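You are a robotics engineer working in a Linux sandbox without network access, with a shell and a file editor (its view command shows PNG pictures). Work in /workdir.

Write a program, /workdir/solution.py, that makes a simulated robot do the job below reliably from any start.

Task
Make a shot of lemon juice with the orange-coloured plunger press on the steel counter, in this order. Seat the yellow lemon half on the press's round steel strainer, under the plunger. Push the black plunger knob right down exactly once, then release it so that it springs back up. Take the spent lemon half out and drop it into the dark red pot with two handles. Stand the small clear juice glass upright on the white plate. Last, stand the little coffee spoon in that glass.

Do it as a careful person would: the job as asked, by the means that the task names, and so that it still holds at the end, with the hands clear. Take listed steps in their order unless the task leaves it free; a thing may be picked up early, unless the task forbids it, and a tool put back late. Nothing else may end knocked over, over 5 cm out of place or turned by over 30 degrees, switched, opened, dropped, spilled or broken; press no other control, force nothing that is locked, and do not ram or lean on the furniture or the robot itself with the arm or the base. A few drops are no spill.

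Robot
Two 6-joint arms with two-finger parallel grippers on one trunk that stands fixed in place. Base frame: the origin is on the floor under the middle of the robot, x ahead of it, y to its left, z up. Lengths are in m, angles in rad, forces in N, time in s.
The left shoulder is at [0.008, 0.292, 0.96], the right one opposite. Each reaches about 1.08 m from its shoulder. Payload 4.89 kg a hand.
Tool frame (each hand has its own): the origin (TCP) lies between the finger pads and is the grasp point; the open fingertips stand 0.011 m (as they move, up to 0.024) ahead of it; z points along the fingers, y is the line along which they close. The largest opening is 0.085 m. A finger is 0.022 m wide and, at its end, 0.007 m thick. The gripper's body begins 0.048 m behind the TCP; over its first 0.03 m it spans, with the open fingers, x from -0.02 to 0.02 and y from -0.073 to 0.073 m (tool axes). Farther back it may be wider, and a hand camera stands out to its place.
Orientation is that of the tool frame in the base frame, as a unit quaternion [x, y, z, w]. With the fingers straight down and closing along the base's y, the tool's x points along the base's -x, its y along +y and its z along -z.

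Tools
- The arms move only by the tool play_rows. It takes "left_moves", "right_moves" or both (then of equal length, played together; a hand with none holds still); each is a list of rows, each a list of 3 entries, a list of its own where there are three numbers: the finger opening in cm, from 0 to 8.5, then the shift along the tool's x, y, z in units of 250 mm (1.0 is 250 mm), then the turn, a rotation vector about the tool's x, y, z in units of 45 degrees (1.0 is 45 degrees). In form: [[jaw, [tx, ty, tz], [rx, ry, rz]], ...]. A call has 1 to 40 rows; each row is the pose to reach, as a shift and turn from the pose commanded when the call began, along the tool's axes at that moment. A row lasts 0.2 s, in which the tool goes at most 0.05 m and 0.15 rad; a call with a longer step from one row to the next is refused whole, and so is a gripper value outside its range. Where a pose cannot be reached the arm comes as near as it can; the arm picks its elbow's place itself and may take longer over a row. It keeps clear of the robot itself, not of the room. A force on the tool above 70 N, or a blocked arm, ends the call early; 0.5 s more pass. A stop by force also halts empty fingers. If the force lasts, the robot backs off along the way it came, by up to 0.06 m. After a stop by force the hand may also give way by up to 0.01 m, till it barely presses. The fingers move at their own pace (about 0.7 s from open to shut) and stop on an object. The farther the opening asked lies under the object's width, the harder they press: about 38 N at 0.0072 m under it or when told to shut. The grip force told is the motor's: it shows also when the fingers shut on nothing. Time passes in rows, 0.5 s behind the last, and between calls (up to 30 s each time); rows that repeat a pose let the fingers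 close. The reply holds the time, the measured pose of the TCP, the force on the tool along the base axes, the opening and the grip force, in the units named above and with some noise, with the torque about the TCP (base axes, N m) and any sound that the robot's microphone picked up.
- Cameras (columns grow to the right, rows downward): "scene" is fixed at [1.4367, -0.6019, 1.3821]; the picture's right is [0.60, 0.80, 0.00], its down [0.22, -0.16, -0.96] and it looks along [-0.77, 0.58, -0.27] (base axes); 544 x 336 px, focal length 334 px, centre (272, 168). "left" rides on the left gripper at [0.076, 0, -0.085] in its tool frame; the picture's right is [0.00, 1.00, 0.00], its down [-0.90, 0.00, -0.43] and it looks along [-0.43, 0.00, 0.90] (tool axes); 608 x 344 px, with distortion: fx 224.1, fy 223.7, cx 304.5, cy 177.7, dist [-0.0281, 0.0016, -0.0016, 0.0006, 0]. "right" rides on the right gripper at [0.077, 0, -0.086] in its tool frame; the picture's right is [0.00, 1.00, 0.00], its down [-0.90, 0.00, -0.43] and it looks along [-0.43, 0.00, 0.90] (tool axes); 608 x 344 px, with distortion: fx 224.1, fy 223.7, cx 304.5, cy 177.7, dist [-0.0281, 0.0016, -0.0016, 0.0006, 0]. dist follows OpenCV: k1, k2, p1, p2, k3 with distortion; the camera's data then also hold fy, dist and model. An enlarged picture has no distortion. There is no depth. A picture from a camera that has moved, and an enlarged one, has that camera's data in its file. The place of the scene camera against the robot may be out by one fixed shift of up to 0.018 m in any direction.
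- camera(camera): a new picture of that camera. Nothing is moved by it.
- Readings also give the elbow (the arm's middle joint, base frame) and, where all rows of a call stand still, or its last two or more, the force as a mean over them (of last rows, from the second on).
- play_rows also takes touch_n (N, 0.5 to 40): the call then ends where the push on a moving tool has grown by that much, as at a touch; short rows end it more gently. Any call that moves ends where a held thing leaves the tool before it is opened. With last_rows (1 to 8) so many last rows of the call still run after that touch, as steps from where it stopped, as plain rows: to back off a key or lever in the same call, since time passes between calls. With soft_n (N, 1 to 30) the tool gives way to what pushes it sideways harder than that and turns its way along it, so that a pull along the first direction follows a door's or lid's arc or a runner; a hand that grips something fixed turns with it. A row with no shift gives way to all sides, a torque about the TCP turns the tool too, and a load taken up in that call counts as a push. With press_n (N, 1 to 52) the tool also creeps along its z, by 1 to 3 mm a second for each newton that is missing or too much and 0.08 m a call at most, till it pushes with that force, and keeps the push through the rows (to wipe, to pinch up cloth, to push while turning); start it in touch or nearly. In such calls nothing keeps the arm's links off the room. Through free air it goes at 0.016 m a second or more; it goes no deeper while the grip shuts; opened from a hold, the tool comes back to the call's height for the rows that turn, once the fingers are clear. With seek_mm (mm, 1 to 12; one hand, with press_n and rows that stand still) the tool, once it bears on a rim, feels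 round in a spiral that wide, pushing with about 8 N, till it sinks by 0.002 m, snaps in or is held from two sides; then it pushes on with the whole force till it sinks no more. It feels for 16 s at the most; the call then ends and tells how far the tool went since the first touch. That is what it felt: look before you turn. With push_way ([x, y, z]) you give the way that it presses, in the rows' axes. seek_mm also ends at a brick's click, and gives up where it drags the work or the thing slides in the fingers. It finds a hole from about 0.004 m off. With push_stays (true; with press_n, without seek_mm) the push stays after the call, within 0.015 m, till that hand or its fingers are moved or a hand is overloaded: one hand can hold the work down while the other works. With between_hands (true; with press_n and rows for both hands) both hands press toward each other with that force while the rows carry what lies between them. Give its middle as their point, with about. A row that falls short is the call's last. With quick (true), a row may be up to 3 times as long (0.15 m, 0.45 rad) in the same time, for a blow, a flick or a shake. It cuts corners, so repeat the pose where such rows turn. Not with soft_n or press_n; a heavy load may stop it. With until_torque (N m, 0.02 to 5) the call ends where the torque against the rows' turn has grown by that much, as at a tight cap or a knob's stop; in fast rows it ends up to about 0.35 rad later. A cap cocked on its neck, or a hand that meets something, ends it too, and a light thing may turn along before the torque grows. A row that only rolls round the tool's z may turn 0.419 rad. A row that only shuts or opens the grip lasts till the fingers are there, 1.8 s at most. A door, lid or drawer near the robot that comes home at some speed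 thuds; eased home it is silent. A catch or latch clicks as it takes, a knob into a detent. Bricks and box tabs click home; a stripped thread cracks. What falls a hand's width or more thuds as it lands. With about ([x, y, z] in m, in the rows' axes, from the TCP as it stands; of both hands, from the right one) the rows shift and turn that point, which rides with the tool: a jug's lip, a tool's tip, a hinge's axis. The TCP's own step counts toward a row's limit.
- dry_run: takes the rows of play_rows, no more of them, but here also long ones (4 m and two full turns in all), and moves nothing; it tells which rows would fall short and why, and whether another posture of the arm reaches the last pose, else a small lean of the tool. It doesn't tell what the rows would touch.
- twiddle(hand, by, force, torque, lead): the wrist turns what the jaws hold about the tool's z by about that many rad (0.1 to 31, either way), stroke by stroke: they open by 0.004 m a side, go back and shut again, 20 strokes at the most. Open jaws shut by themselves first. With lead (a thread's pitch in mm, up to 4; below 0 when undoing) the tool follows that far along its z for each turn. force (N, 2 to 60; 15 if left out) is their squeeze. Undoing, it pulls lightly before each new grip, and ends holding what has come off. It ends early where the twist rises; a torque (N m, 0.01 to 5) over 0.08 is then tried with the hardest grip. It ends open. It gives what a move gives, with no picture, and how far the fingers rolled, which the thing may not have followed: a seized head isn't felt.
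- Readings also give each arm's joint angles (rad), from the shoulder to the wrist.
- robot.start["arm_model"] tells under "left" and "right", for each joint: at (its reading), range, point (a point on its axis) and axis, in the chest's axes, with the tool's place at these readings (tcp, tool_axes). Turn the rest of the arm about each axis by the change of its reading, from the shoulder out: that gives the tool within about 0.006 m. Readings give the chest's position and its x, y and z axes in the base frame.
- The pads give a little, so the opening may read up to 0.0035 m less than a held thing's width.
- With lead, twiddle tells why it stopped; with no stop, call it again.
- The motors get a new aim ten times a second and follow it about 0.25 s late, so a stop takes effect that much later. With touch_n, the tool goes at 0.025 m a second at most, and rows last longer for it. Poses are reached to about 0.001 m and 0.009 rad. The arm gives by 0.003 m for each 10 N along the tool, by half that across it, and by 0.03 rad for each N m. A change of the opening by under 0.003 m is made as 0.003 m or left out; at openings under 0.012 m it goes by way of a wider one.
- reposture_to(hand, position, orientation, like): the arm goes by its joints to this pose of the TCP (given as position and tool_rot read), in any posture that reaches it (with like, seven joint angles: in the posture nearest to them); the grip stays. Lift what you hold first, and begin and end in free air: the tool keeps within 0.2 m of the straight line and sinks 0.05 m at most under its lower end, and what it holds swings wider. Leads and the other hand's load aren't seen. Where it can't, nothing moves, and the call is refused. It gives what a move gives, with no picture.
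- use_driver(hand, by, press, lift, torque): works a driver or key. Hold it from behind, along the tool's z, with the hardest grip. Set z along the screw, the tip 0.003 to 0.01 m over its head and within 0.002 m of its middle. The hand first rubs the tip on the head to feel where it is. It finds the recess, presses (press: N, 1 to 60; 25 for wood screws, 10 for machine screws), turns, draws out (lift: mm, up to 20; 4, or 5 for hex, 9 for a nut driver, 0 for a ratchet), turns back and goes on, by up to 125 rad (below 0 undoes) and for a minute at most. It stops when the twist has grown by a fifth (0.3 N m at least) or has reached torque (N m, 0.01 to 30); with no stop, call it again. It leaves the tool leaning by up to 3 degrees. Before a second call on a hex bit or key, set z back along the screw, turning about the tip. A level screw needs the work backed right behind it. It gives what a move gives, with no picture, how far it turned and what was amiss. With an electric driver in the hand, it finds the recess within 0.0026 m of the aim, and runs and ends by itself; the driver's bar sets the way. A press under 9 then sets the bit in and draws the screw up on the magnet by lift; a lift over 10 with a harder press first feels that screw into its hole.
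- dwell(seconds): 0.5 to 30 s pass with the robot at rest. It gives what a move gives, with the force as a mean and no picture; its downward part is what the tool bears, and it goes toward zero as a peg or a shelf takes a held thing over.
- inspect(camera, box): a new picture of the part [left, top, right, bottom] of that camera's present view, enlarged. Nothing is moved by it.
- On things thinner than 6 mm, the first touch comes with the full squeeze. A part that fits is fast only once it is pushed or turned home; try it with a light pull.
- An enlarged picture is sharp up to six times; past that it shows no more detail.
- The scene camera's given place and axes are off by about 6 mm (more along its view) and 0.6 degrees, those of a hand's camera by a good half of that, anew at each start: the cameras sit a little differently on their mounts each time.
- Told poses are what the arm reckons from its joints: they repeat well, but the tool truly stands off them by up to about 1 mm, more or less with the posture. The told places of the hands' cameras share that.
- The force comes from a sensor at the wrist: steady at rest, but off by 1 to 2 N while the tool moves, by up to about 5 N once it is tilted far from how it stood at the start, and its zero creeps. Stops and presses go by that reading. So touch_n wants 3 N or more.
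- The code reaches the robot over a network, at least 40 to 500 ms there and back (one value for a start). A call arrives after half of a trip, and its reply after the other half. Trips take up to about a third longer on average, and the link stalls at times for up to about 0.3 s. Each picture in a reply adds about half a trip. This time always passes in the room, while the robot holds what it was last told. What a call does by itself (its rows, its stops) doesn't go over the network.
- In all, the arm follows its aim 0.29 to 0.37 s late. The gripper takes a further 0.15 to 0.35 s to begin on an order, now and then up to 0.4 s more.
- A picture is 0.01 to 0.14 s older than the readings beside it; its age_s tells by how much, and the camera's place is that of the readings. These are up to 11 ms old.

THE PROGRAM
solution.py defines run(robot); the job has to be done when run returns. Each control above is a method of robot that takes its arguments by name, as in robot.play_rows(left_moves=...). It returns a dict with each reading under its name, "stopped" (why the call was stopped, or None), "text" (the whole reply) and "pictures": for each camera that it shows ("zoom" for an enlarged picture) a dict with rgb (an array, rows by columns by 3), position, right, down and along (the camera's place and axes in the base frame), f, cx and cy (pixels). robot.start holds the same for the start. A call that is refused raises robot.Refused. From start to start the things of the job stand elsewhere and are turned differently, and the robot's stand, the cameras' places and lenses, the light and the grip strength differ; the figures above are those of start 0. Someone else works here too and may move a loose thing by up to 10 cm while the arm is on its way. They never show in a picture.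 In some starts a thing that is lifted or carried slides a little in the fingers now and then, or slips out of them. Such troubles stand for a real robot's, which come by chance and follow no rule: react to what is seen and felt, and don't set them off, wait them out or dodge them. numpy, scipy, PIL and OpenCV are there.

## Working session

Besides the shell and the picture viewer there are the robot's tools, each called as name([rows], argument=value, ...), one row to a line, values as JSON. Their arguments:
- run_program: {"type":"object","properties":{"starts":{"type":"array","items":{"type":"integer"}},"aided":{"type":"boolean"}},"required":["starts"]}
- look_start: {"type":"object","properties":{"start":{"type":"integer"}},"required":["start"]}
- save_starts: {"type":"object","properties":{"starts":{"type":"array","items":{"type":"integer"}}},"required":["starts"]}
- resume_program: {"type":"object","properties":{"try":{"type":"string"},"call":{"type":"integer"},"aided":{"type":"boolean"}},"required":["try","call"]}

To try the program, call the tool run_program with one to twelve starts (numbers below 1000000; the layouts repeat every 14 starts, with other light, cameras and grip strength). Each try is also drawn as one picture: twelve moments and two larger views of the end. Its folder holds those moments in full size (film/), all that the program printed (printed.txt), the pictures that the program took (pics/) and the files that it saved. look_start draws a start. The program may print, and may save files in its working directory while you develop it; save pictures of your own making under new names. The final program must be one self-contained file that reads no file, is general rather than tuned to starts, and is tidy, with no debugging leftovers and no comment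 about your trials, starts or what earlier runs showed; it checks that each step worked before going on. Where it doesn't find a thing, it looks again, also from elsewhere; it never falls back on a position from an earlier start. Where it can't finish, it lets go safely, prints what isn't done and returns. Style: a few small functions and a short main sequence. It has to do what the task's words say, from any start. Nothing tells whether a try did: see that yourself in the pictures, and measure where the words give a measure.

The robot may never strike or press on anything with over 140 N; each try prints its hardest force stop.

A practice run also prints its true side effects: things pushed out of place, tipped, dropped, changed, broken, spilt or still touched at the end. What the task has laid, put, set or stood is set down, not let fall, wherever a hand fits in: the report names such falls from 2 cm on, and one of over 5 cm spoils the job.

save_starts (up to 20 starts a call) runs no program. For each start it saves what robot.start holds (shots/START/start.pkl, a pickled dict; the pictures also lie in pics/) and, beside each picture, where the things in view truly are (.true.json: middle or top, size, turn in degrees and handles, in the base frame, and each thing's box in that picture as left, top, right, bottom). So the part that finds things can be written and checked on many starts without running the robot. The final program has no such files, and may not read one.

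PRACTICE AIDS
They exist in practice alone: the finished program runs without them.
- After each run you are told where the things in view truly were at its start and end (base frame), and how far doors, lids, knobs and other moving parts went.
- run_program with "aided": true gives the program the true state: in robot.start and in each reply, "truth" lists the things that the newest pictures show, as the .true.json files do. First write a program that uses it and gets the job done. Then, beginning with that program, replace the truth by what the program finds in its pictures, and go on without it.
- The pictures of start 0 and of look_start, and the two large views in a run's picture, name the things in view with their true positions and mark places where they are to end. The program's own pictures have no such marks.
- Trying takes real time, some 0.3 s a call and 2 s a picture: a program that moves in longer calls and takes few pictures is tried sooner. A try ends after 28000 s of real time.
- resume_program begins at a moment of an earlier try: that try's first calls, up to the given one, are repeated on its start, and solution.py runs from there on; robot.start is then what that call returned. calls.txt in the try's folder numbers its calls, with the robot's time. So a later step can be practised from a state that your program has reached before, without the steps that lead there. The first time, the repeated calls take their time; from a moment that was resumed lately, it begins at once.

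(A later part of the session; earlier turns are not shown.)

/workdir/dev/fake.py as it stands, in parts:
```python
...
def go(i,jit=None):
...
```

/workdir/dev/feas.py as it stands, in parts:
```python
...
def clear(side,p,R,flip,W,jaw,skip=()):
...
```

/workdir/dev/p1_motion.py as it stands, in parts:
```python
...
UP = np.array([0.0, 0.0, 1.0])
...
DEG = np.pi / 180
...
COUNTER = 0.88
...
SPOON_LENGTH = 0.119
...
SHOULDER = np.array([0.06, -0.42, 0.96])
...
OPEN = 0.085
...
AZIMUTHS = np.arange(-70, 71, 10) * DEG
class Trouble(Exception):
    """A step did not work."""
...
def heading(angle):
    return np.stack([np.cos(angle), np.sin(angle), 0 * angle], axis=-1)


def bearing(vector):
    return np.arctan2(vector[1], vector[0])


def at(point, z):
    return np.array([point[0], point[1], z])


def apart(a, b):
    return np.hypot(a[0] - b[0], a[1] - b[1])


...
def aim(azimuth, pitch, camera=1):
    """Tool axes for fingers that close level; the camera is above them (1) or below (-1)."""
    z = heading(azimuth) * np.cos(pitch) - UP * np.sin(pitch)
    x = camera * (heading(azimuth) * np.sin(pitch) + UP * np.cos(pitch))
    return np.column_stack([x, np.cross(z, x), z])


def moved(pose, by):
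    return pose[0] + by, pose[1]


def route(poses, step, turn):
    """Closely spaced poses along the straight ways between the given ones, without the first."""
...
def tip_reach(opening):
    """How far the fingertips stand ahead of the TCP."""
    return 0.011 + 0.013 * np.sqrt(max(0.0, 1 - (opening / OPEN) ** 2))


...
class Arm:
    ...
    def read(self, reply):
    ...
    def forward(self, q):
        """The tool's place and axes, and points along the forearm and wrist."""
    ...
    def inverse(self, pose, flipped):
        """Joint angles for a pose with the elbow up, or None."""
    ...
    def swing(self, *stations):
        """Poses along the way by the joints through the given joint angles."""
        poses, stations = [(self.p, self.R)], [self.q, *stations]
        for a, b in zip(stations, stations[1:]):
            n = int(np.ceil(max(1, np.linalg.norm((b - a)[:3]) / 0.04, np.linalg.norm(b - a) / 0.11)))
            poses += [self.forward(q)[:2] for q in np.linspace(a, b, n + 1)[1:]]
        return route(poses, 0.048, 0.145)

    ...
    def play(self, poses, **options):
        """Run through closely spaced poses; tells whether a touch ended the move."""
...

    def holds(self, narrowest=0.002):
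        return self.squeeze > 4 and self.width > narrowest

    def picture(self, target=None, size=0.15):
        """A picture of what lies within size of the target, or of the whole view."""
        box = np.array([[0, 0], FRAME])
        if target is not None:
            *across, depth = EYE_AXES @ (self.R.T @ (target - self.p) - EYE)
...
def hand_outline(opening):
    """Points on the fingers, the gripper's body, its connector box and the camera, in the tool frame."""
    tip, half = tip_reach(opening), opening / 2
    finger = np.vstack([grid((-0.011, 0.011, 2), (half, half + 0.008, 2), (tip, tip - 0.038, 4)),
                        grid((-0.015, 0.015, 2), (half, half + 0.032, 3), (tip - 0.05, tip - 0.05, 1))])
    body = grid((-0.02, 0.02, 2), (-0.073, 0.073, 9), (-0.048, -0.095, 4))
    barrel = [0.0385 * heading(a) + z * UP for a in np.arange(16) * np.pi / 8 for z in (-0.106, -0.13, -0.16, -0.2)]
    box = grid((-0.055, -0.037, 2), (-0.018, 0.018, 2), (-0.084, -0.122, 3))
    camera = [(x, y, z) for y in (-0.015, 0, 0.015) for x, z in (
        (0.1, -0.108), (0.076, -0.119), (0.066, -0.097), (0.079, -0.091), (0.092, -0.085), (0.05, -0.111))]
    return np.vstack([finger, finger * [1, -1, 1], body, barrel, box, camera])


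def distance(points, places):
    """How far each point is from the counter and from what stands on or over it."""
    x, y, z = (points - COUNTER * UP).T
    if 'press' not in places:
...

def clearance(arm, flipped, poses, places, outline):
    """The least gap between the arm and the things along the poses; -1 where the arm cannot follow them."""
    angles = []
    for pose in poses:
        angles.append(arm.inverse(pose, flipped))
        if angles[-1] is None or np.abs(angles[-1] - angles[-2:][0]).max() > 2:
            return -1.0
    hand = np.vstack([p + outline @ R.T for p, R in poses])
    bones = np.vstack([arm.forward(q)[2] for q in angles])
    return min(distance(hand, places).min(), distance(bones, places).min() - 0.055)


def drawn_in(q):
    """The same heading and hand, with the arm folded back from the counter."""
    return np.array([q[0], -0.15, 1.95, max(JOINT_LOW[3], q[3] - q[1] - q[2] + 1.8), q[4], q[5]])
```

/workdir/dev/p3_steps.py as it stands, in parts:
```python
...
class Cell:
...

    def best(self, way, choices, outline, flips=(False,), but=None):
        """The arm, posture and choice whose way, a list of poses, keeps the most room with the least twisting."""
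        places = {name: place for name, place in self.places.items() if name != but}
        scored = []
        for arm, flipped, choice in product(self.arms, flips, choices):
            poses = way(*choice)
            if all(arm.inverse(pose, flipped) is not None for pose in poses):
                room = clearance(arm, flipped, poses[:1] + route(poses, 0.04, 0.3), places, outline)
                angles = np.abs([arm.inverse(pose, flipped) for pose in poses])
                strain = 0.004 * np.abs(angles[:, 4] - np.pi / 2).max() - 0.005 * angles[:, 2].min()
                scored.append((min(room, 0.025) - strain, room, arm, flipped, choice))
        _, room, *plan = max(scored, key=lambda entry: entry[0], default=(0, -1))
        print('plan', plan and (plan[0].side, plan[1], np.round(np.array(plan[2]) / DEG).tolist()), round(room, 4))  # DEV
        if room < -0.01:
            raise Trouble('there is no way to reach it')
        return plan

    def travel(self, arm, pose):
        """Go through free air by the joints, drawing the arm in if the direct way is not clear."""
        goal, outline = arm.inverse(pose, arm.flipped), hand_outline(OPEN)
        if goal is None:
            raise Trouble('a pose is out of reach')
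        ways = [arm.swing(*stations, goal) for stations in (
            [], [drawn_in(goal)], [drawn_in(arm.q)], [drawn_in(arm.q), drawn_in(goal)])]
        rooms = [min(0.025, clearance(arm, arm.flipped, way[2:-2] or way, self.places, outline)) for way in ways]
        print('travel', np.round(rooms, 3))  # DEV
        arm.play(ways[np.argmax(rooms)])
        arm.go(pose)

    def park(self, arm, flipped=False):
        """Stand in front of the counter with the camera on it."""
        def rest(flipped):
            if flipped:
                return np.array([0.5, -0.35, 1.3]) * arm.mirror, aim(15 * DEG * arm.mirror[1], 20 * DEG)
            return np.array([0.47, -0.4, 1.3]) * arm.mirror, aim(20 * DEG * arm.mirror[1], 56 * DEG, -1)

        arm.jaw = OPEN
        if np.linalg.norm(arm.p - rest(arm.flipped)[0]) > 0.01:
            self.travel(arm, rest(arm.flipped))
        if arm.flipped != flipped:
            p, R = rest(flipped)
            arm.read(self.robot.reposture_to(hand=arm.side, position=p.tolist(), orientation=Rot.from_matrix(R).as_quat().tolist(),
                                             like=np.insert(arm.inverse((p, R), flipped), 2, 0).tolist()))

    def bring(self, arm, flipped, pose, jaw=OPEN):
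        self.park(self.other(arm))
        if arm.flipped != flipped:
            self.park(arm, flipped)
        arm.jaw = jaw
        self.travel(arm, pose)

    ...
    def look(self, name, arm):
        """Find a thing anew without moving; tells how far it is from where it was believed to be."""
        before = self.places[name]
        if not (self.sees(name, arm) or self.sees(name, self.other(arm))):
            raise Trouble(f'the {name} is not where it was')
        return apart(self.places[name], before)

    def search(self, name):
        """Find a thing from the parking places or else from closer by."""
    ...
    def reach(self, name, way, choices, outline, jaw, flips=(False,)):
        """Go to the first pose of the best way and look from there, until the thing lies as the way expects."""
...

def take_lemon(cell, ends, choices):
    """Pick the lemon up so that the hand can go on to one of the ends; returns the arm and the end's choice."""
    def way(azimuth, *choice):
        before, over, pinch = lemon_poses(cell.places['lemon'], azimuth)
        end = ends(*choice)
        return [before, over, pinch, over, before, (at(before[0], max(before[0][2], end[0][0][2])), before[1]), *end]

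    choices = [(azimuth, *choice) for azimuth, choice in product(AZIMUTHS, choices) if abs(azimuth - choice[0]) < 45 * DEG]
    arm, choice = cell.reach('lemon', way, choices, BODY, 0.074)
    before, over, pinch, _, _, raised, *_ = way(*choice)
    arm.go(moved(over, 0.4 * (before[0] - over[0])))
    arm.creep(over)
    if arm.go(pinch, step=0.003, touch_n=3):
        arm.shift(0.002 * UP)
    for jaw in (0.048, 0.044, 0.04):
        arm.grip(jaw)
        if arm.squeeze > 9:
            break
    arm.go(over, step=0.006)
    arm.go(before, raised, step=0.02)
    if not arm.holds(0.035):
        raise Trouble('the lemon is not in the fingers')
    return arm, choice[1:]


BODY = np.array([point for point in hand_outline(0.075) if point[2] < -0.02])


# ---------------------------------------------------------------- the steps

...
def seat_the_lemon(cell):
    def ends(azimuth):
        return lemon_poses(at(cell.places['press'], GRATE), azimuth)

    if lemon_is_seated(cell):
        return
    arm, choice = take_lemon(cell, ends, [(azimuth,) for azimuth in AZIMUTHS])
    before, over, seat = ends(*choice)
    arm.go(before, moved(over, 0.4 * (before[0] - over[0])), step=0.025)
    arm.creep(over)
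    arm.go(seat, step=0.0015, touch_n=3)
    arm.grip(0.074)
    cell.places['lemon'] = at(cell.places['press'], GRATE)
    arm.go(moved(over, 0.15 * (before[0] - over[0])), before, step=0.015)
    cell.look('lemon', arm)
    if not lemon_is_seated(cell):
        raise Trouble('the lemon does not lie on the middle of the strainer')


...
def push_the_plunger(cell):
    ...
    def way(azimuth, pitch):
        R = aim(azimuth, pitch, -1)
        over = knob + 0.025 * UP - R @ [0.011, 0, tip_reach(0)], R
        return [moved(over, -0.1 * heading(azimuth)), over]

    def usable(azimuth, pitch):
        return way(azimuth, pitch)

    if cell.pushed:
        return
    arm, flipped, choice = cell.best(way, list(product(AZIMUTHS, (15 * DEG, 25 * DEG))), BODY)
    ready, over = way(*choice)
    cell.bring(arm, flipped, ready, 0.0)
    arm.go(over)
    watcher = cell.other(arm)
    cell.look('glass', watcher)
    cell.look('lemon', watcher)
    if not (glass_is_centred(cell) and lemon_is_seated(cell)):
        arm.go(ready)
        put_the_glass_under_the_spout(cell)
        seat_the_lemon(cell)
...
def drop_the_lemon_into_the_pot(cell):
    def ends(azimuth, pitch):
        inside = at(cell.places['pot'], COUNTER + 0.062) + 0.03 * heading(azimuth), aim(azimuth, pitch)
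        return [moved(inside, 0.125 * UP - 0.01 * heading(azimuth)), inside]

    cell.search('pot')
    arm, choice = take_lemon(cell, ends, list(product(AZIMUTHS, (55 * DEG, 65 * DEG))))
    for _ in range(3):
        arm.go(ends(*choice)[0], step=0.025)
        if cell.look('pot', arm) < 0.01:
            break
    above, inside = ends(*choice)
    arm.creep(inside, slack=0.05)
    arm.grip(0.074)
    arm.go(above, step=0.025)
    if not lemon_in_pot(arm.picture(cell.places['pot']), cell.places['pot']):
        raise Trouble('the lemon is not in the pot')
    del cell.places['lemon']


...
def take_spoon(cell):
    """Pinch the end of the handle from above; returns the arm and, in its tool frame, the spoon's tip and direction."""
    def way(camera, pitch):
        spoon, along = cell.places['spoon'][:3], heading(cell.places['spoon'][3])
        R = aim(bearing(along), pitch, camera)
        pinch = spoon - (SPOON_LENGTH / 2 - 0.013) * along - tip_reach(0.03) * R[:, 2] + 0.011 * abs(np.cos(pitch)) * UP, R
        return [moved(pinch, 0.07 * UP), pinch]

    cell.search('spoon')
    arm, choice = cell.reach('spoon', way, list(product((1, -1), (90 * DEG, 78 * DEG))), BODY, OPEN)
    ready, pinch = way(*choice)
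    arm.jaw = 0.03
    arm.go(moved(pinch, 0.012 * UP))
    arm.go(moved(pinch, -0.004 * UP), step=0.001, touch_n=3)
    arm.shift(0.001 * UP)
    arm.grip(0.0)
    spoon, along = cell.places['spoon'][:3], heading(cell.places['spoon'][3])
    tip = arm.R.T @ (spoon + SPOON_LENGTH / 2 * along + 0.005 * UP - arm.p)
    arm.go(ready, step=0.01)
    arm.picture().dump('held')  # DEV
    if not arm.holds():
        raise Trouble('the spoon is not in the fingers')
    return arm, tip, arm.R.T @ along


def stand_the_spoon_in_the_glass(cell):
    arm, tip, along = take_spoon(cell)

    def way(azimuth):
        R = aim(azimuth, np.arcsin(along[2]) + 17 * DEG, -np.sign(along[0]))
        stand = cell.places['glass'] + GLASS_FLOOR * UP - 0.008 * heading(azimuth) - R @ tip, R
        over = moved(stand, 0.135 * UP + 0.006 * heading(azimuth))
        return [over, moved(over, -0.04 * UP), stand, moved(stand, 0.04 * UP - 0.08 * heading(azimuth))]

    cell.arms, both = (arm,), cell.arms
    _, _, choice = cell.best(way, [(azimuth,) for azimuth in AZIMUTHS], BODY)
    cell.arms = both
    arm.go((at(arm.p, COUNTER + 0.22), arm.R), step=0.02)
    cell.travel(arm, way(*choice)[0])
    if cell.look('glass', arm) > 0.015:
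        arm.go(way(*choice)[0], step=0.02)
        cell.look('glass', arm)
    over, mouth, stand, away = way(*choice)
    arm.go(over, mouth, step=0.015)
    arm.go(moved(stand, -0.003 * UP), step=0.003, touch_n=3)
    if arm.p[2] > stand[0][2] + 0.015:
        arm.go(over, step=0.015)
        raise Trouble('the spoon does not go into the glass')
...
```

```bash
    for l in buf.getvalue().split('\n'):
        if l.startswith('travel'):
            r=[float(x) for x in re.findall(r'-?\d+\.\d*',l)]; k=int(np.argmax(r))
            if k or r[k]<0.025: out+=f' T{k}:{r[k]}'
        elif l.startswith('=='): out+='\n   '+l[3:22]+':'
        elif l and not l.startswith(('  t=','PIC','dwell','knob','stroke','NO PROPER')): out+=' '+l.replace('plan ','').replace("'",'').replace('.0,',',').replace('.0]',']')
    print('start',i,'cpu',round(time.time()-t0,1),'t',round(f.t),out)
if __name__=='__main__':
    for i in map(int,sys.argv[1:]): go(i)
EOF
python3 dev/fake.py 0 1 2 4 6 8 10 11 12
```

```text
start 0 cpu 7.6 t 306 
   find_the_things: (right, False, [15, 57]) 0.0714
   put_the_glass_under: (left, True, [-20, 15, 0]) 0.0069
   seat_the_lemon: (left, False, [-50, -30]) 0.0079
   push_the_plunger: (left, False, [-20, 15]) 0.0457
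   drop_the_lemon_into: (left, False, [-30, -30, 65]) 0.0117
   stand_the_glass_on_: (left, False, [10, 28, -25]) 0.0165 T1:0.025
   stand_the_spoon_in_: (right, False, [57, 90]) 0.044 T2:0.025 (right, False, [10]) 0.008
start 1 cpu 6.5 t 255 
   find_the_things: (right, False, [0, 57]) 0.0994
   put_the_glass_under:
   seat_the_lemon: (right, False, [20, 40]) 0.0079
   push_the_plunger: (left, False, [-20, 15]) 0.0457
   drop_the_lemon_into: (left, False, [-30, -20, 65]) 0.0116
   stand_the_glass_on_: (right, False, [50, 28, -25]) 0.0177
   stand_the_spoon_in_: (right, False, [57, 90]) 0.021 (right, False, [10]) 0.008
start 2 cpu 7.2 t 307 
   find_the_things: (right, False, [15, 57]) 0.0714
   put_the_glass_under: (left, True, [-30, 15, 0]) 0.0248
   seat_the_lemon: (right, False, [10, 30]) 0.0079
   push_the_plunger: (right, False, [20, 15]) 0.0457
   drop_the_lemon_into: (left, False, [-10, 10, 55]) 0.0117
   stand_the_glass_on_: (right, False, [40, 28, -25]) 0.0165
   stand_the_spoon_in_: (right, False, [57, 90]) 0.044 (right, False, [0]) 0.008 !!!unreachable [ 0.894 -0.52   1.082] !!!unreachable [ 0.894 -0.52   1.1  ]
start 4 cpu 6.3 t 293 
   find_the_things: (left, False, [-15, -57]) 0.046
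   put_the_glass_under: (left, True, [-10, 15, 0]) 0.025
   seat_the_lemon: (left, False, [-40, -20]) 0.0079
   push_the_plunger: (left, False, [-10, 15]) 0.0457
   drop_the_lemon_into: (left, False, [-20, 10, 55]) 0.0117
   stand_the_glass_on_: (left, False, [10, 28, -25]) 0.0165 T1:0.025
   stand_the_spoon_in_: (right, False, [57, 90]) 0.021 T2:0.025 (right, False, [20]) 0.008
start 6 cpu 6.4 t 315 
   find_the_things: (right, False, [-15, 57]) 0.0994
   put_the_glass_under: (left, True, [-20, 8, 0]) 0.021 T1:0.025
   seat_the_lemon: (right, False, [-20, 0]) 0.0079 T2:0.025
   push_the_plunger: (right, False, [10, 15]) 0.0457
   drop_the_lemon_into: (left, False, [-40, -50, 65]) 0.0117
   stand_the_glass_on_: (right, False, [30, 28, -25]) 0.0165
   stand_the_spoon_in_: (right, False, [57, 90]) 0.0302 (right, False, [-10]) 0.008 !!!unreachable [ 0.878 -0.577  1.1  ]
start 8 cpu 6.4 t 322 
   find_the_things: (left, False, [-15, 57]) 0.0618
   put_the_glass_under: (left, True, [10, 8, 0]) 0.0199 T1:0.025
   seat_the_lemon: (left, False, [-10, 0]) 0.0079 T2:0.025
   push_the_plunger: (left, False, [-10, 15]) 0.0457
   drop_the_lemon_into: (left, False, [0, 10, 65]) 0.0117
   stand_the_glass_on_: (left, True, [0, 15, -25]) 0.0156 T1:0.025
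   stand_the_spoon_in_: (right, False, [57, 90]) 0.044 (right, False, [10]) 0.008
start 10 cpu 5.9 t 244 
   find_the_things: (right, False, [15, 57]) 0.0994
   put_the_glass_under:
   seat_the_lemon: (right, False, [20, 30]) 0.0079
   push_the_plunger: (right, False, [20, 15]) 0.0457
   drop_the_lemon_into: (left, False, [-30, -30, 65]) 0.0116
   stand_the_glass_on_: (right, False, [40, 28, -25]) 0.0177
   stand_the_spoon_in_: (right, False, [57, 90]) 0.009 (right, False, [0]) 0.008
start 11 cpu 7.3 t 311 
   find_the_things: (right, False, [0, 57]) 0.0994
   put_the_glass_under: (left, True, [-20, 15, 0]) 0.0243
   seat_the_lemon: (right, False, [10, 40]) 0.0079
   push_the_plunger: (left, False, [-20, 15]) 0.0457
   drop_the_lemon_into: (left, False, [-30, -10, 55]) 0.0116
   stand_the_glass_on_: (right, False, [10, 28, -25]) 0.0165 T1:0.025
   stand_the_spoon_in_: T2:0.025 (right, False, [57, 78]) 0.0117 (right, False, [0]) 0.0154
start 12 cpu 6.2 t 255 
   find_the_things: (left, False, [-15, 57]) 0.0994
   put_the_glass_under: (left, True, [-10, 15, 0]) 0.025
   seat_the_lemon: (left, False, [-40, -30]) 0.0079 T1:0.025
   push_the_plunger: (left, False, [-10, 15]) 0.0457
   drop_the_lemon_into: (left, False, [0, 20, 55]) 0.0117
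   stand_the_glass_on_: (left, False, [-30, 28, -25]) 0.0165 T1:0.025
   stand_the_spoon_in_: [] -1 stand the spoon in the glass: there is no way to reach it [] -1 stand the spoon in the glass: there is no way to reach it [] -1 stand the spoon in the glass: there is no way to reach it Not done: stand the spoon in the glass
```

```bash
cd /workdir && python3 - <<'EOF'
s=open('dev/p1_motion.py').read()
old=s[s.index("def clearance("):s.index("def drawn_in")]
new='''def risk(arm, flipped, poses, places, outline):
    """Grows as the hand or the arm comes near things along the poses; endless where the arm cannot follow them."""
    angles = [arm.inverse(pose, flipped) for pose in poses]
    if any(q is None for q in angles) or np.abs(np.diff(angles, axis=0)).max(initial=0) > 2:
        return np.inf
    hand = distance(np.vstack([p + outline @ R.T for p, R in poses]), places).reshape(len(poses), -1).min(axis=1)
    links = distance(np.vstack([arm.forward(q)[2] for q in angles]), places).reshape(len(poses), -1).min(axis=1) - 0.055
    GAPS[:] = hand.min(), links.min()  # DEV
    return np.inf if min(hand.min(), links.min()) < -0.005 else np.sum(np.exp(-hand / 0.007) + np.exp(-links / 0.012))


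GAPS = np.zeros(2)  # DEV
'''
s=s.replace(old,new)
s=s.replace("""    return np.vstack([finger, finger * [1, -1, 1], body, barrel, box, camera])
""","""    return np.vstack([finger, finger * [1, -1, 1], body, barrel, box, camera])


WHOLE_HAND = hand_outline(OPEN)
WITHOUT_FINGERS = WHOLE_HAND[WHOLE_HAND[:, 2] < -0.045]
""")
s=s.replace('''    def holds(self, narrowest=0.002):
        return self.squeeze > 4 and self.width > narrowest
''','''    def holds(self, narrowest=0.002):
        return self.squeeze > 4 and self.width > narrowest

    def prepare(self, jaw):
        """Set the opening for the next move, unless something is held."""
        self.jaw = self.jaw if self.holds() else jaw
''')
open('dev/p1_motion.py','w').write(s)

s=open('dev/p3_steps.py').read()
old=s[s.index("    def best("):s.index("    def park(")]
new='''    def best(self, way, choices, outline, flips=(False,), but=None):
        """The arm, posture and choice whose way, a list of poses, has the least risk and strain."""
        places = {name: place for name, place in self.places.items() if name != but}
        plans = []
        for arm, flipped, choice in product([arm for arm in self.arms if arm.holds()] or self.arms, flips, choices):
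            poses = way(*choice)
            angles = [arm.inverse(pose, flipped) for pose in poses]
            if all(q is not None for q in angles):
                _, _, bend, _, turn, roll = np.abs(angles).T
                strain = np.mean(0.3 * (turn - np.pi / 2) ** 2 + 0.3 / bend + 0.01 * roll) + 0.2 * (flipped != arm.flipped)
                plans.append((strain + risk(arm, flipped, poses[:1] + route(poses, 0.04, 0.3), places, outline), arm, flipped, choice))
        cost, *plan = min(plans, key=lambda plan: plan[0], default=[np.inf])
        if cost == np.inf:
            raise Trouble('there is no clear way to reach it')
        poses = way(*plan[2]); risk(*plan[:2], poses[:1] + route(poses, 0.04, 0.3), places, outline)  # DEV
        print('plan', (plan[0].side, plan[1], np.round(np.array(plan[2]) / DEG).tolist()), round(cost, 2), GAPS.round(3))  # DEV
        return plan

    def travel(self, arm, pose):
        """Go through free air by the joints, drawing the arm in if the direct way is not clear."""
        goal = arm.inverse(pose, arm.flipped)
        if goal is None:
            raise Trouble('a pose is out of reach')
        ways = [arm.swing(*stations, goal) for stations in (
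            [], [drawn_in(goal)], [drawn_in(arm.q)], [drawn_in(arm.q), drawn_in(goal)])]
        costs = [0.01 * len(way) + risk(arm, arm.flipped, way[1:-1] or way, self.places, hand_outline(arm.jaw)) for way in ways]
        if min(costs) == np.inf:
            raise Trouble('the way is not clear')
        way = ways[np.argmin(costs)]; risk(arm, arm.flipped, way[1:-1] or way, self.places, hand_outline(arm.jaw))  # DEV
        print('travel', np.argmin(costs), GAPS.round(3))  # DEV
        arm.play(ways[np.argmin(costs)])
        arm.go(pose)

'''
s=s.replace(old,new)
s=s.replace("        arm.jaw = OPEN\n        if np.linalg","        arm.prepare(OPEN)\n        if np.linalg").replace("        arm.jaw = jaw\n        self.travel","        arm.prepare(jaw)\n        self.travel")
s=s.replace("hand_outline(OPEN)","WHOLE_HAND").replace("BODY = np.array([point for point in hand_outline(0.075) if point[2] < -0.02])\n\n\n","").replace("BODY","WITHOUT_FINGERS")
s=s.replace('''        return [moved(over, -0.1 * heading(azimuth)), over]

    def usable(azimuth, pitch):
        return way(azimuth, pitch)
''','''        return [moved(over, -0.1 * heading(azimuth)), over, moved(over, -0.13 * UP)]
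''').replace("ready, over = way(*choice)\n    cell.bring","ready, over, _ = way(*choice)\n    cell.bring")
old=s[s.index("    def way(camera, pitch):"):s.index("    arm.jaw = 0.03")]
new='''    def way(camera):
        along = heading(cell.places['spoon'][3])
        end = cell.places['spoon'][:3] - (SPOON_LENGTH / 2 - 0.013) * along
        shoulder = SHOULDER * [1, -np.sign(end[1]), 1]
        outward, lean = heading(bearing(end - shoulder)), np.clip((apart(end, shoulder) - 0.87) / 0.22, 0, 0.5)
        R = Rot.from_rotvec(lean * np.cross(outward, UP)).as_matrix() @ aim(bearing(along), 90 * DEG, camera)
        pinch = end - tip_reach(0.025) * R[:, 2] + 0.012 * np.sin(lean) * UP, R
        return [moved(pinch, 0.06 * UP - 0.025 * outward), pinch, moved(pinch, 0.16 * UP - 0.08 * outward)]

    cell.search('spoon')
    arm, choice = cell.reach('spoon', way, [(1,), (-1,)], WITHOUT_FINGERS, OPEN)
    ready, pinch, raised = way(*choice)
'''
s=s.replace(old,new).replace("arm.jaw = 0.03","arm.jaw = 0.025")
s=s.replace("""    tip = arm.R.T @ (spoon + SPOON_LENGTH / 2 * along + 0.005 * UP - arm.p)
    arm.go(ready, step=0.01)
""","""    tip = arm.R.T @ (spoon + SPOON_LENGTH / 2 * along + 0.005 * UP - arm.p)
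    arm.go(ready, raised, step=0.015)
""")
old=s[s.index("    cell.arms, both"):s.index("    if cell.look('glass', arm) > 0.015")]
new='''    _, flipped, choice = cell.best(way, [(azimuth,) for azimuth in AZIMUTHS], WITHOUT_FINGERS, (False, True))
    cell.bring(arm, flipped, way(*choice)[0])
'''
s=s.replace(old,new)
open('dev/p3_steps.py','w').write(s)
s=open('dev/fake.py').read()
old=s[s.index("            r=[float"):s.index("        elif l.startswith('==')")]
s=s.replace(old,"""            r=[float(x) for x in re.findall(r'-?\\d+\\.\\d*',l)]; k=int(l[7])
            if k or min(r)<0.03: out+=f' T{k}:{r}'
""")
open('dev/fake.py','w').write(s)
EOF
python3 dev/fake.py 0 1 2 3 4 5 6 7 8 9 10 11 12 13 | grep -v find_the | cut -c1-220
```

```text
start 0 cpu 7.6 t 313 
   put_the_glass_under: (left, True, [-30, 15, 0]) 1.42 [0.007 0.062]
   seat_the_lemon: (right, False, [30, 40]) 0.66 [0.011 0.112]
   push_the_plunger: (left, False, [-20, 15]) 0.26 [0.032 0.141]
   drop_the_lemon_into: (left, False, [0, 20, 65]) 0.9 [0.012 0.08 ]
   stand_the_glass_on_: (left, True, [-20, 15, -25]) 0.68 [0.016 0.08 ]
   stand_the_spoon_in_: (right, False, [-57]) 0.2 [0.071 0.183] (right, False, [30]) 0.48 [0.011 0.094]
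start 1 cpu 5.5 t 264 
   put_the_glass_under:
   seat_the_lemon: (right, False, [0, 10]) 0.66 [0.011 0.039]
   push_the_plunger: (left, False, [-20, 15]) 0.22 [0.032 0.145]
   drop_the_lemon_into: (left, False, [-30, 0, 65]) 0.85 [0.012 0.063]
   stand_the_glass_on_: (right, True, [20, 15, 0]) 0.61 [0.016 0.083]
   stand_the_spoon_in_: (right, False, [57]) 0.22 [0.036 0.13 ] (right, True, [30]) 0.74 [0.011 0.136]
start 2 cpu 8.2 t 307 
   put_the_glass_under: (left, True, [-30, 15, 0]) 0.64 [0.025 0.086]
   seat_the_lemon: (right, False, [10, 30]) 0.61 [0.011 0.112]
   push_the_plunger: (right, False, [20, 15]) 0.26 [0.032 0.169]
   drop_the_lemon_into: (left, False, [-10, 10, 65]) 0.99 [0.012 0.069]
   stand_the_glass_on_: (right, True, [10, 15, 0]) 0.65 [0.016 0.08 ] T2:[0.076, 0.026]
   stand_the_spoon_in_: (right, False, [57]) 0.36 [0.071 0.101] (right, False, [0]) 0.39 [0.011 0.065]
start 3 cpu 4.5 t 248 
   put_the_glass_under:
   seat_the_lemon: (right, False, [0, 0]) 0.81 [0.011 0.04 ] T2:[0.065, 0.135]
   push_the_plunger: (right, False, [20, 15]) 0.24 [0.032 0.169]
   drop_the_lemon_into: (left, False, [-10, 10, 65]) 0.87 [0.012 0.067]
   stand_the_glass_on_: (right, True, [20, 15, -25]) 0.62 [0.016 0.086]
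   stand_the_spoon_in_: (right, False, [57]) 0.21 [0.036 0.175] (right, False, [0]) 0.47 [0.011 0.033]
start 4 cpu 7.4 t 300 
   put_the_glass_under: (left, True, [-10, 15, 0]) 0.45 [0.025 0.086]
   seat_the_lemon: (right, False, [10, 20]) 0.67 [0.011 0.065]
   push_the_plunger: (left, False, [-10, 15]) 0.21 [0.032 0.161]
   drop_the_lemon_into: (left, False, [-20, 10, 65]) 0.85 [0.012 0.08 ]
   stand_the_glass_on_: (left, True, [-10, 15, -25]) 0.62 [0.016 0.08 ]
   stand_the_spoon_in_: (right, False, [-57]) 0.21 [0.036 0.175] (right, False, [0]) 0.48 [0.011 0.052]
start 5 cpu 8.0 t 289 
   put_the_glass_under: (left, True, [-20, 15, 0]) 0.58 [0.024 0.063] T1:[0.045, 0.088]
   seat_the_lemon: (right, False, [20, 30]) 0.6 [0.011 0.119] T0:[0.027, 0.099]
   push_the_plunger: (right, False, [20, 15]) 0.21 [0.032 0.169]
   drop_the_lemon_into: (left, False, [-10, 10, 65]) 0.88 [0.012 0.071]
   stand_the_glass_on_: (right, True, [10, 15, 0]) 0.63 [0.016 0.08 ]
   stand_the_spoon_in_: (right, False, [57]) 0.18 [0.065 0.191] (right, False, [0]) 0.36 [0.011 0.075]
start 6 cpu 6.8 t 302 
   put_the_glass_under: (right, True, [0, 8, 0]) 0.81 [0.018 0.057]
   seat_the_lemon: (right, False, [10, 30]) 0.99 [0.011 0.058] T0:[0.023, 0.113]
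   push_the_plunger: (right, False, [10, 15]) 0.28 [0.032 0.169]
   drop_the_lemon_into: (left, False, [-10, 10, 65]) 1.02 [0.012 0.075]
   stand_the_glass_on_: (right, True, [10, 15, -25]) 0.66 [0.016 0.08 ]
   stand_the_spoon_in_: (right, False, [57]) 0.34 [0.044 0.148] (right, False, [-10]) 0.4 [0.011 0.065]
start 7 cpu 7.1 t 241 
   put_the_glass_under:
   seat_the_lemon: (right, False, [-10, 0]) 0.63 [0.011 0.105]
   push_the_plunger: (right, False, [20, 15]) 0.26 [0.032 0.169]
   drop_the_lemon_into: (left, False, [-10, 20, 65]) 0.9 [0.012 0.08 ]
   stand_the_glass_on_: (right, True, [10, 15, 0]) 0.62 [0.016 0.082]
   stand_the_spoon_in_: (right, False, [57]) 0.32 [0.071 0.125] (right, False, [0]) 0.37 [0.011 0.101]
start 8 cpu 6.2 t 333 
   put_the_glass_under: (left, True, [10, 8, 0]) 1.01 [0.02  0.054] T0:[0.024, 0.129]
   seat_the_lemon: (right, False, [30, 40]) 0.87 [0.011 0.069] T2:[0.047, 0.11]
   push_the_plunger: (left, False, [-20, 15]) 0.36 [0.032 0.128]
   drop_the_lemon_into: (left, False, [0, 10, 65]) 0.96 [0.012 0.06 ]
   stand_the_glass_on_: (left, True, [10, 15, -25]) 1.08 [0.016 0.071] T1:[0.041, 0.121]
   stand_the_spoon_in_: (right, False, [-57]) 0.29 [0.071 0.185] (right, False, [-10]) 0.56 [0.011 0.067]
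start 9 cpu 5.3 t 275 
   put_the_glass_under:
   seat_the_lemon: (right, False, [40, 40]) 0.77 [0.011 0.035] T2:[0.061, 0.129]
   push_the_plunger: (left, False, [-20, 15]) 0.24 [0.032 0.12 ]
   drop_the_lemon_into: (left, False, [0, 10, 65]) 0.91 [0.012 0.052]
   stand_the_glass_on_: (right, True, [20, 15, 0]) 0.65 [0.016 0.083]
   stand_the_spoon_in_: (right, False, [-57]) 0.23 [0.057 0.177] (right, True, [10]) 0.75 [0.011 0.136]
start 10 cpu 4.4 t 251 
   put_the_glass_under:
   seat_the_lemon: (right, False, [30, 30]) 0.98 [0.011 0.029]
   push_the_plunger: (right, False, [20, 15]) 0.33 [0.032 0.169]
   drop_the_lemon_into: (left, False, [-30, -10, 65]) 0.95 [0.012 0.052]
   stand_the_glass_on_: (right, True, [20, 15, -25]) 0.71 [0.016 0.083]
   stand_the_spoon_in_: (right, False, [-57]) 0.31 [0.036 0.175] (right, False, [30]) 0.94 [0.011 0.018]
start 11 cpu 8.0 t 308 
   put_the_glass_under: (left, True, [-20, 15, 0]) 0.52 [0.024 0.08 ]
   seat_the_lemon: (right, False, [10, 40]) 0.74 [0.011 0.076] T0:[0.029, 0.126]
   push_the_plunger: (left, False, [-20, 15]) 0.22 [0.032 0.16 ]
   drop_the_lemon_into: (left, False, [-30, 0, 65]) 0.86 [0.012 0.078]
   stand_the_glass_on_: (right, True, [20, 15, -25]) 0.62 [0.016 0.08 ]
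   stand_the_spoon_in_: T2:[0.046, 0.196] (right, False, [-57]) 0.16 [0.035 0.186] (right, False, [-20]) 0.47 [0.011 0.081]
start 12 cpu 8.6 t 321 
   put_the_glass_under: (left, True, [-10, 15, 0]) 0.53 [0.025 0.086]
   seat_the_lemon: (right, False, [-30, 10]) 0.81 [0.011 0.058]
   push_the_plunger: (left, False, [-10, 15]) 0.29 [0.032 0.169]
   drop_the_lemon_into: (left, False, [0, 20, 65]) 0.95 [0.012 0.072]
   stand_the_glass_on_: (left, True, [-10, 15, -25]) 0.72 [0.016 0.08 ] T1:[0.068, 0.064]
   stand_the_spoon_in_: (right, False, [57]) 0.45 [0.029 0.126] (right, False, [10]) 0.37 [0.012 0.065]
start 13 cpu 8.6 t 318 
   put_the_glass_under: (left, True, [-10, 15, 0]) 0.54 [0.025 0.086]
   seat_the_lemon: (right, False, [0, 10]) 0.68 [0.011 0.083]
   push_the_plunger: (left, False, [-10, 15]) 0.29 [0.032 0.169]
   drop_the_lemon_into: (left, False, [0, 20, 65]) 0.95 [0.012 0.073]
   stand_the_glass_on_: (left, True, [-10, 15, -25]) 0.71 [0.016 0.08 ] T1:[0.066, 0.063]
   stand_the_spoon_in_: (right, False, [57]) 0.45 [0.071 0.124] (right, False, [10]) 0.43 [0.011 0.054]
```

```bash
cd /workdir && python3 - <<'EOF'
s=open('dev/p3_steps.py').read()
s=s.replace("+ 0.2 * (flipped != arm.flipped)","+ (0.2 + 2 * arm.holds()) * (flipped != arm.flipped)")
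s=s.replace("""    def ends(azimuth, pitch):
        inside = at(cell.places['pot'], COUNTER + 0.062) + 0.03 * heading(azimuth), aim(azimuth, pitch)""","""    def ends(azimuth):
        inside = at(cell.places['pot'], COUNTER + 0.062) + 0.03 * heading(azimuth), aim(azimuth, 65 * DEG)""")
s=s.replace("take_lemon(cell, ends, list(product(AZIMUTHS, (55 * DEG, 65 * DEG))))","take_lemon(cell, ends)").replace("take_lemon(cell, ends, [(azimuth,) for azimuth in AZIMUTHS])","take_lemon(cell, ends)")
s=s.replace("def take_lemon(cell, ends, choices):","def take_lemon(cell, ends):").replace("choices = [(azimuth, *choice) for azimuth, choice in product(AZIMUTHS, choices) if abs(azimuth - choice[0]) < 45 * DEG]","choices = [(first, second) for first, second in product(AZIMUTHS, AZIMUTHS) if abs(first - second) < 45 * DEG]")
open('dev/p3_steps.py','w').write(s)
EOF
cat dev/p1_motion.py dev/p2_aided.py dev/p3_steps.py > solution.py; python3 dev/fake.py 1 9 | cut -c1-200
```

```text
start 1 cpu 7.2 t 245 
   find_the_things: (right, False, [0, 57]) 0.2 [0.099 0.122]
   put_the_glass_under:
   seat_the_lemon: (right, False, [0, 10]) 0.66 [0.011 0.039]
   push_the_plunger: (left, False, [-20, 15]) 0.22 [0.032 0.145]
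   drop_the_lemon_into: (left, False, [-30, 0]) 0.85 [0.012 0.063]
   stand_the_glass_on_: (right, True, [20, 15, 0]) 0.61 [0.016 0.083]
   stand_the_spoon_in_: (right, False, [57]) 0.22 [0.036 0.13 ] (right, False, [10]) 0.75 [0.011 0.016]
start 9 cpu 6.4 t 259 
   find_the_things: (right, False, [15, -57]) 0.22 [0.046 0.138]
   put_the_glass_under:
   seat_the_lemon: (right, False, [40, 40]) 0.77 [0.011 0.035] T2:[0.061, 0.129]
   push_the_plunger: (left, False, [-20, 15]) 0.24 [0.032 0.12 ]
   drop_the_lemon_into: (left, False, [0, 10]) 0.91 [0.012 0.052]
   stand_the_glass_on_: (right, True, [20, 15, 0]) 0.65 [0.016 0.083]
   stand_the_spoon_in_: (right, False, [-57]) 0.23 [0.057 0.177] (right, False, [30]) 0.89 [0.011 0.017]
```

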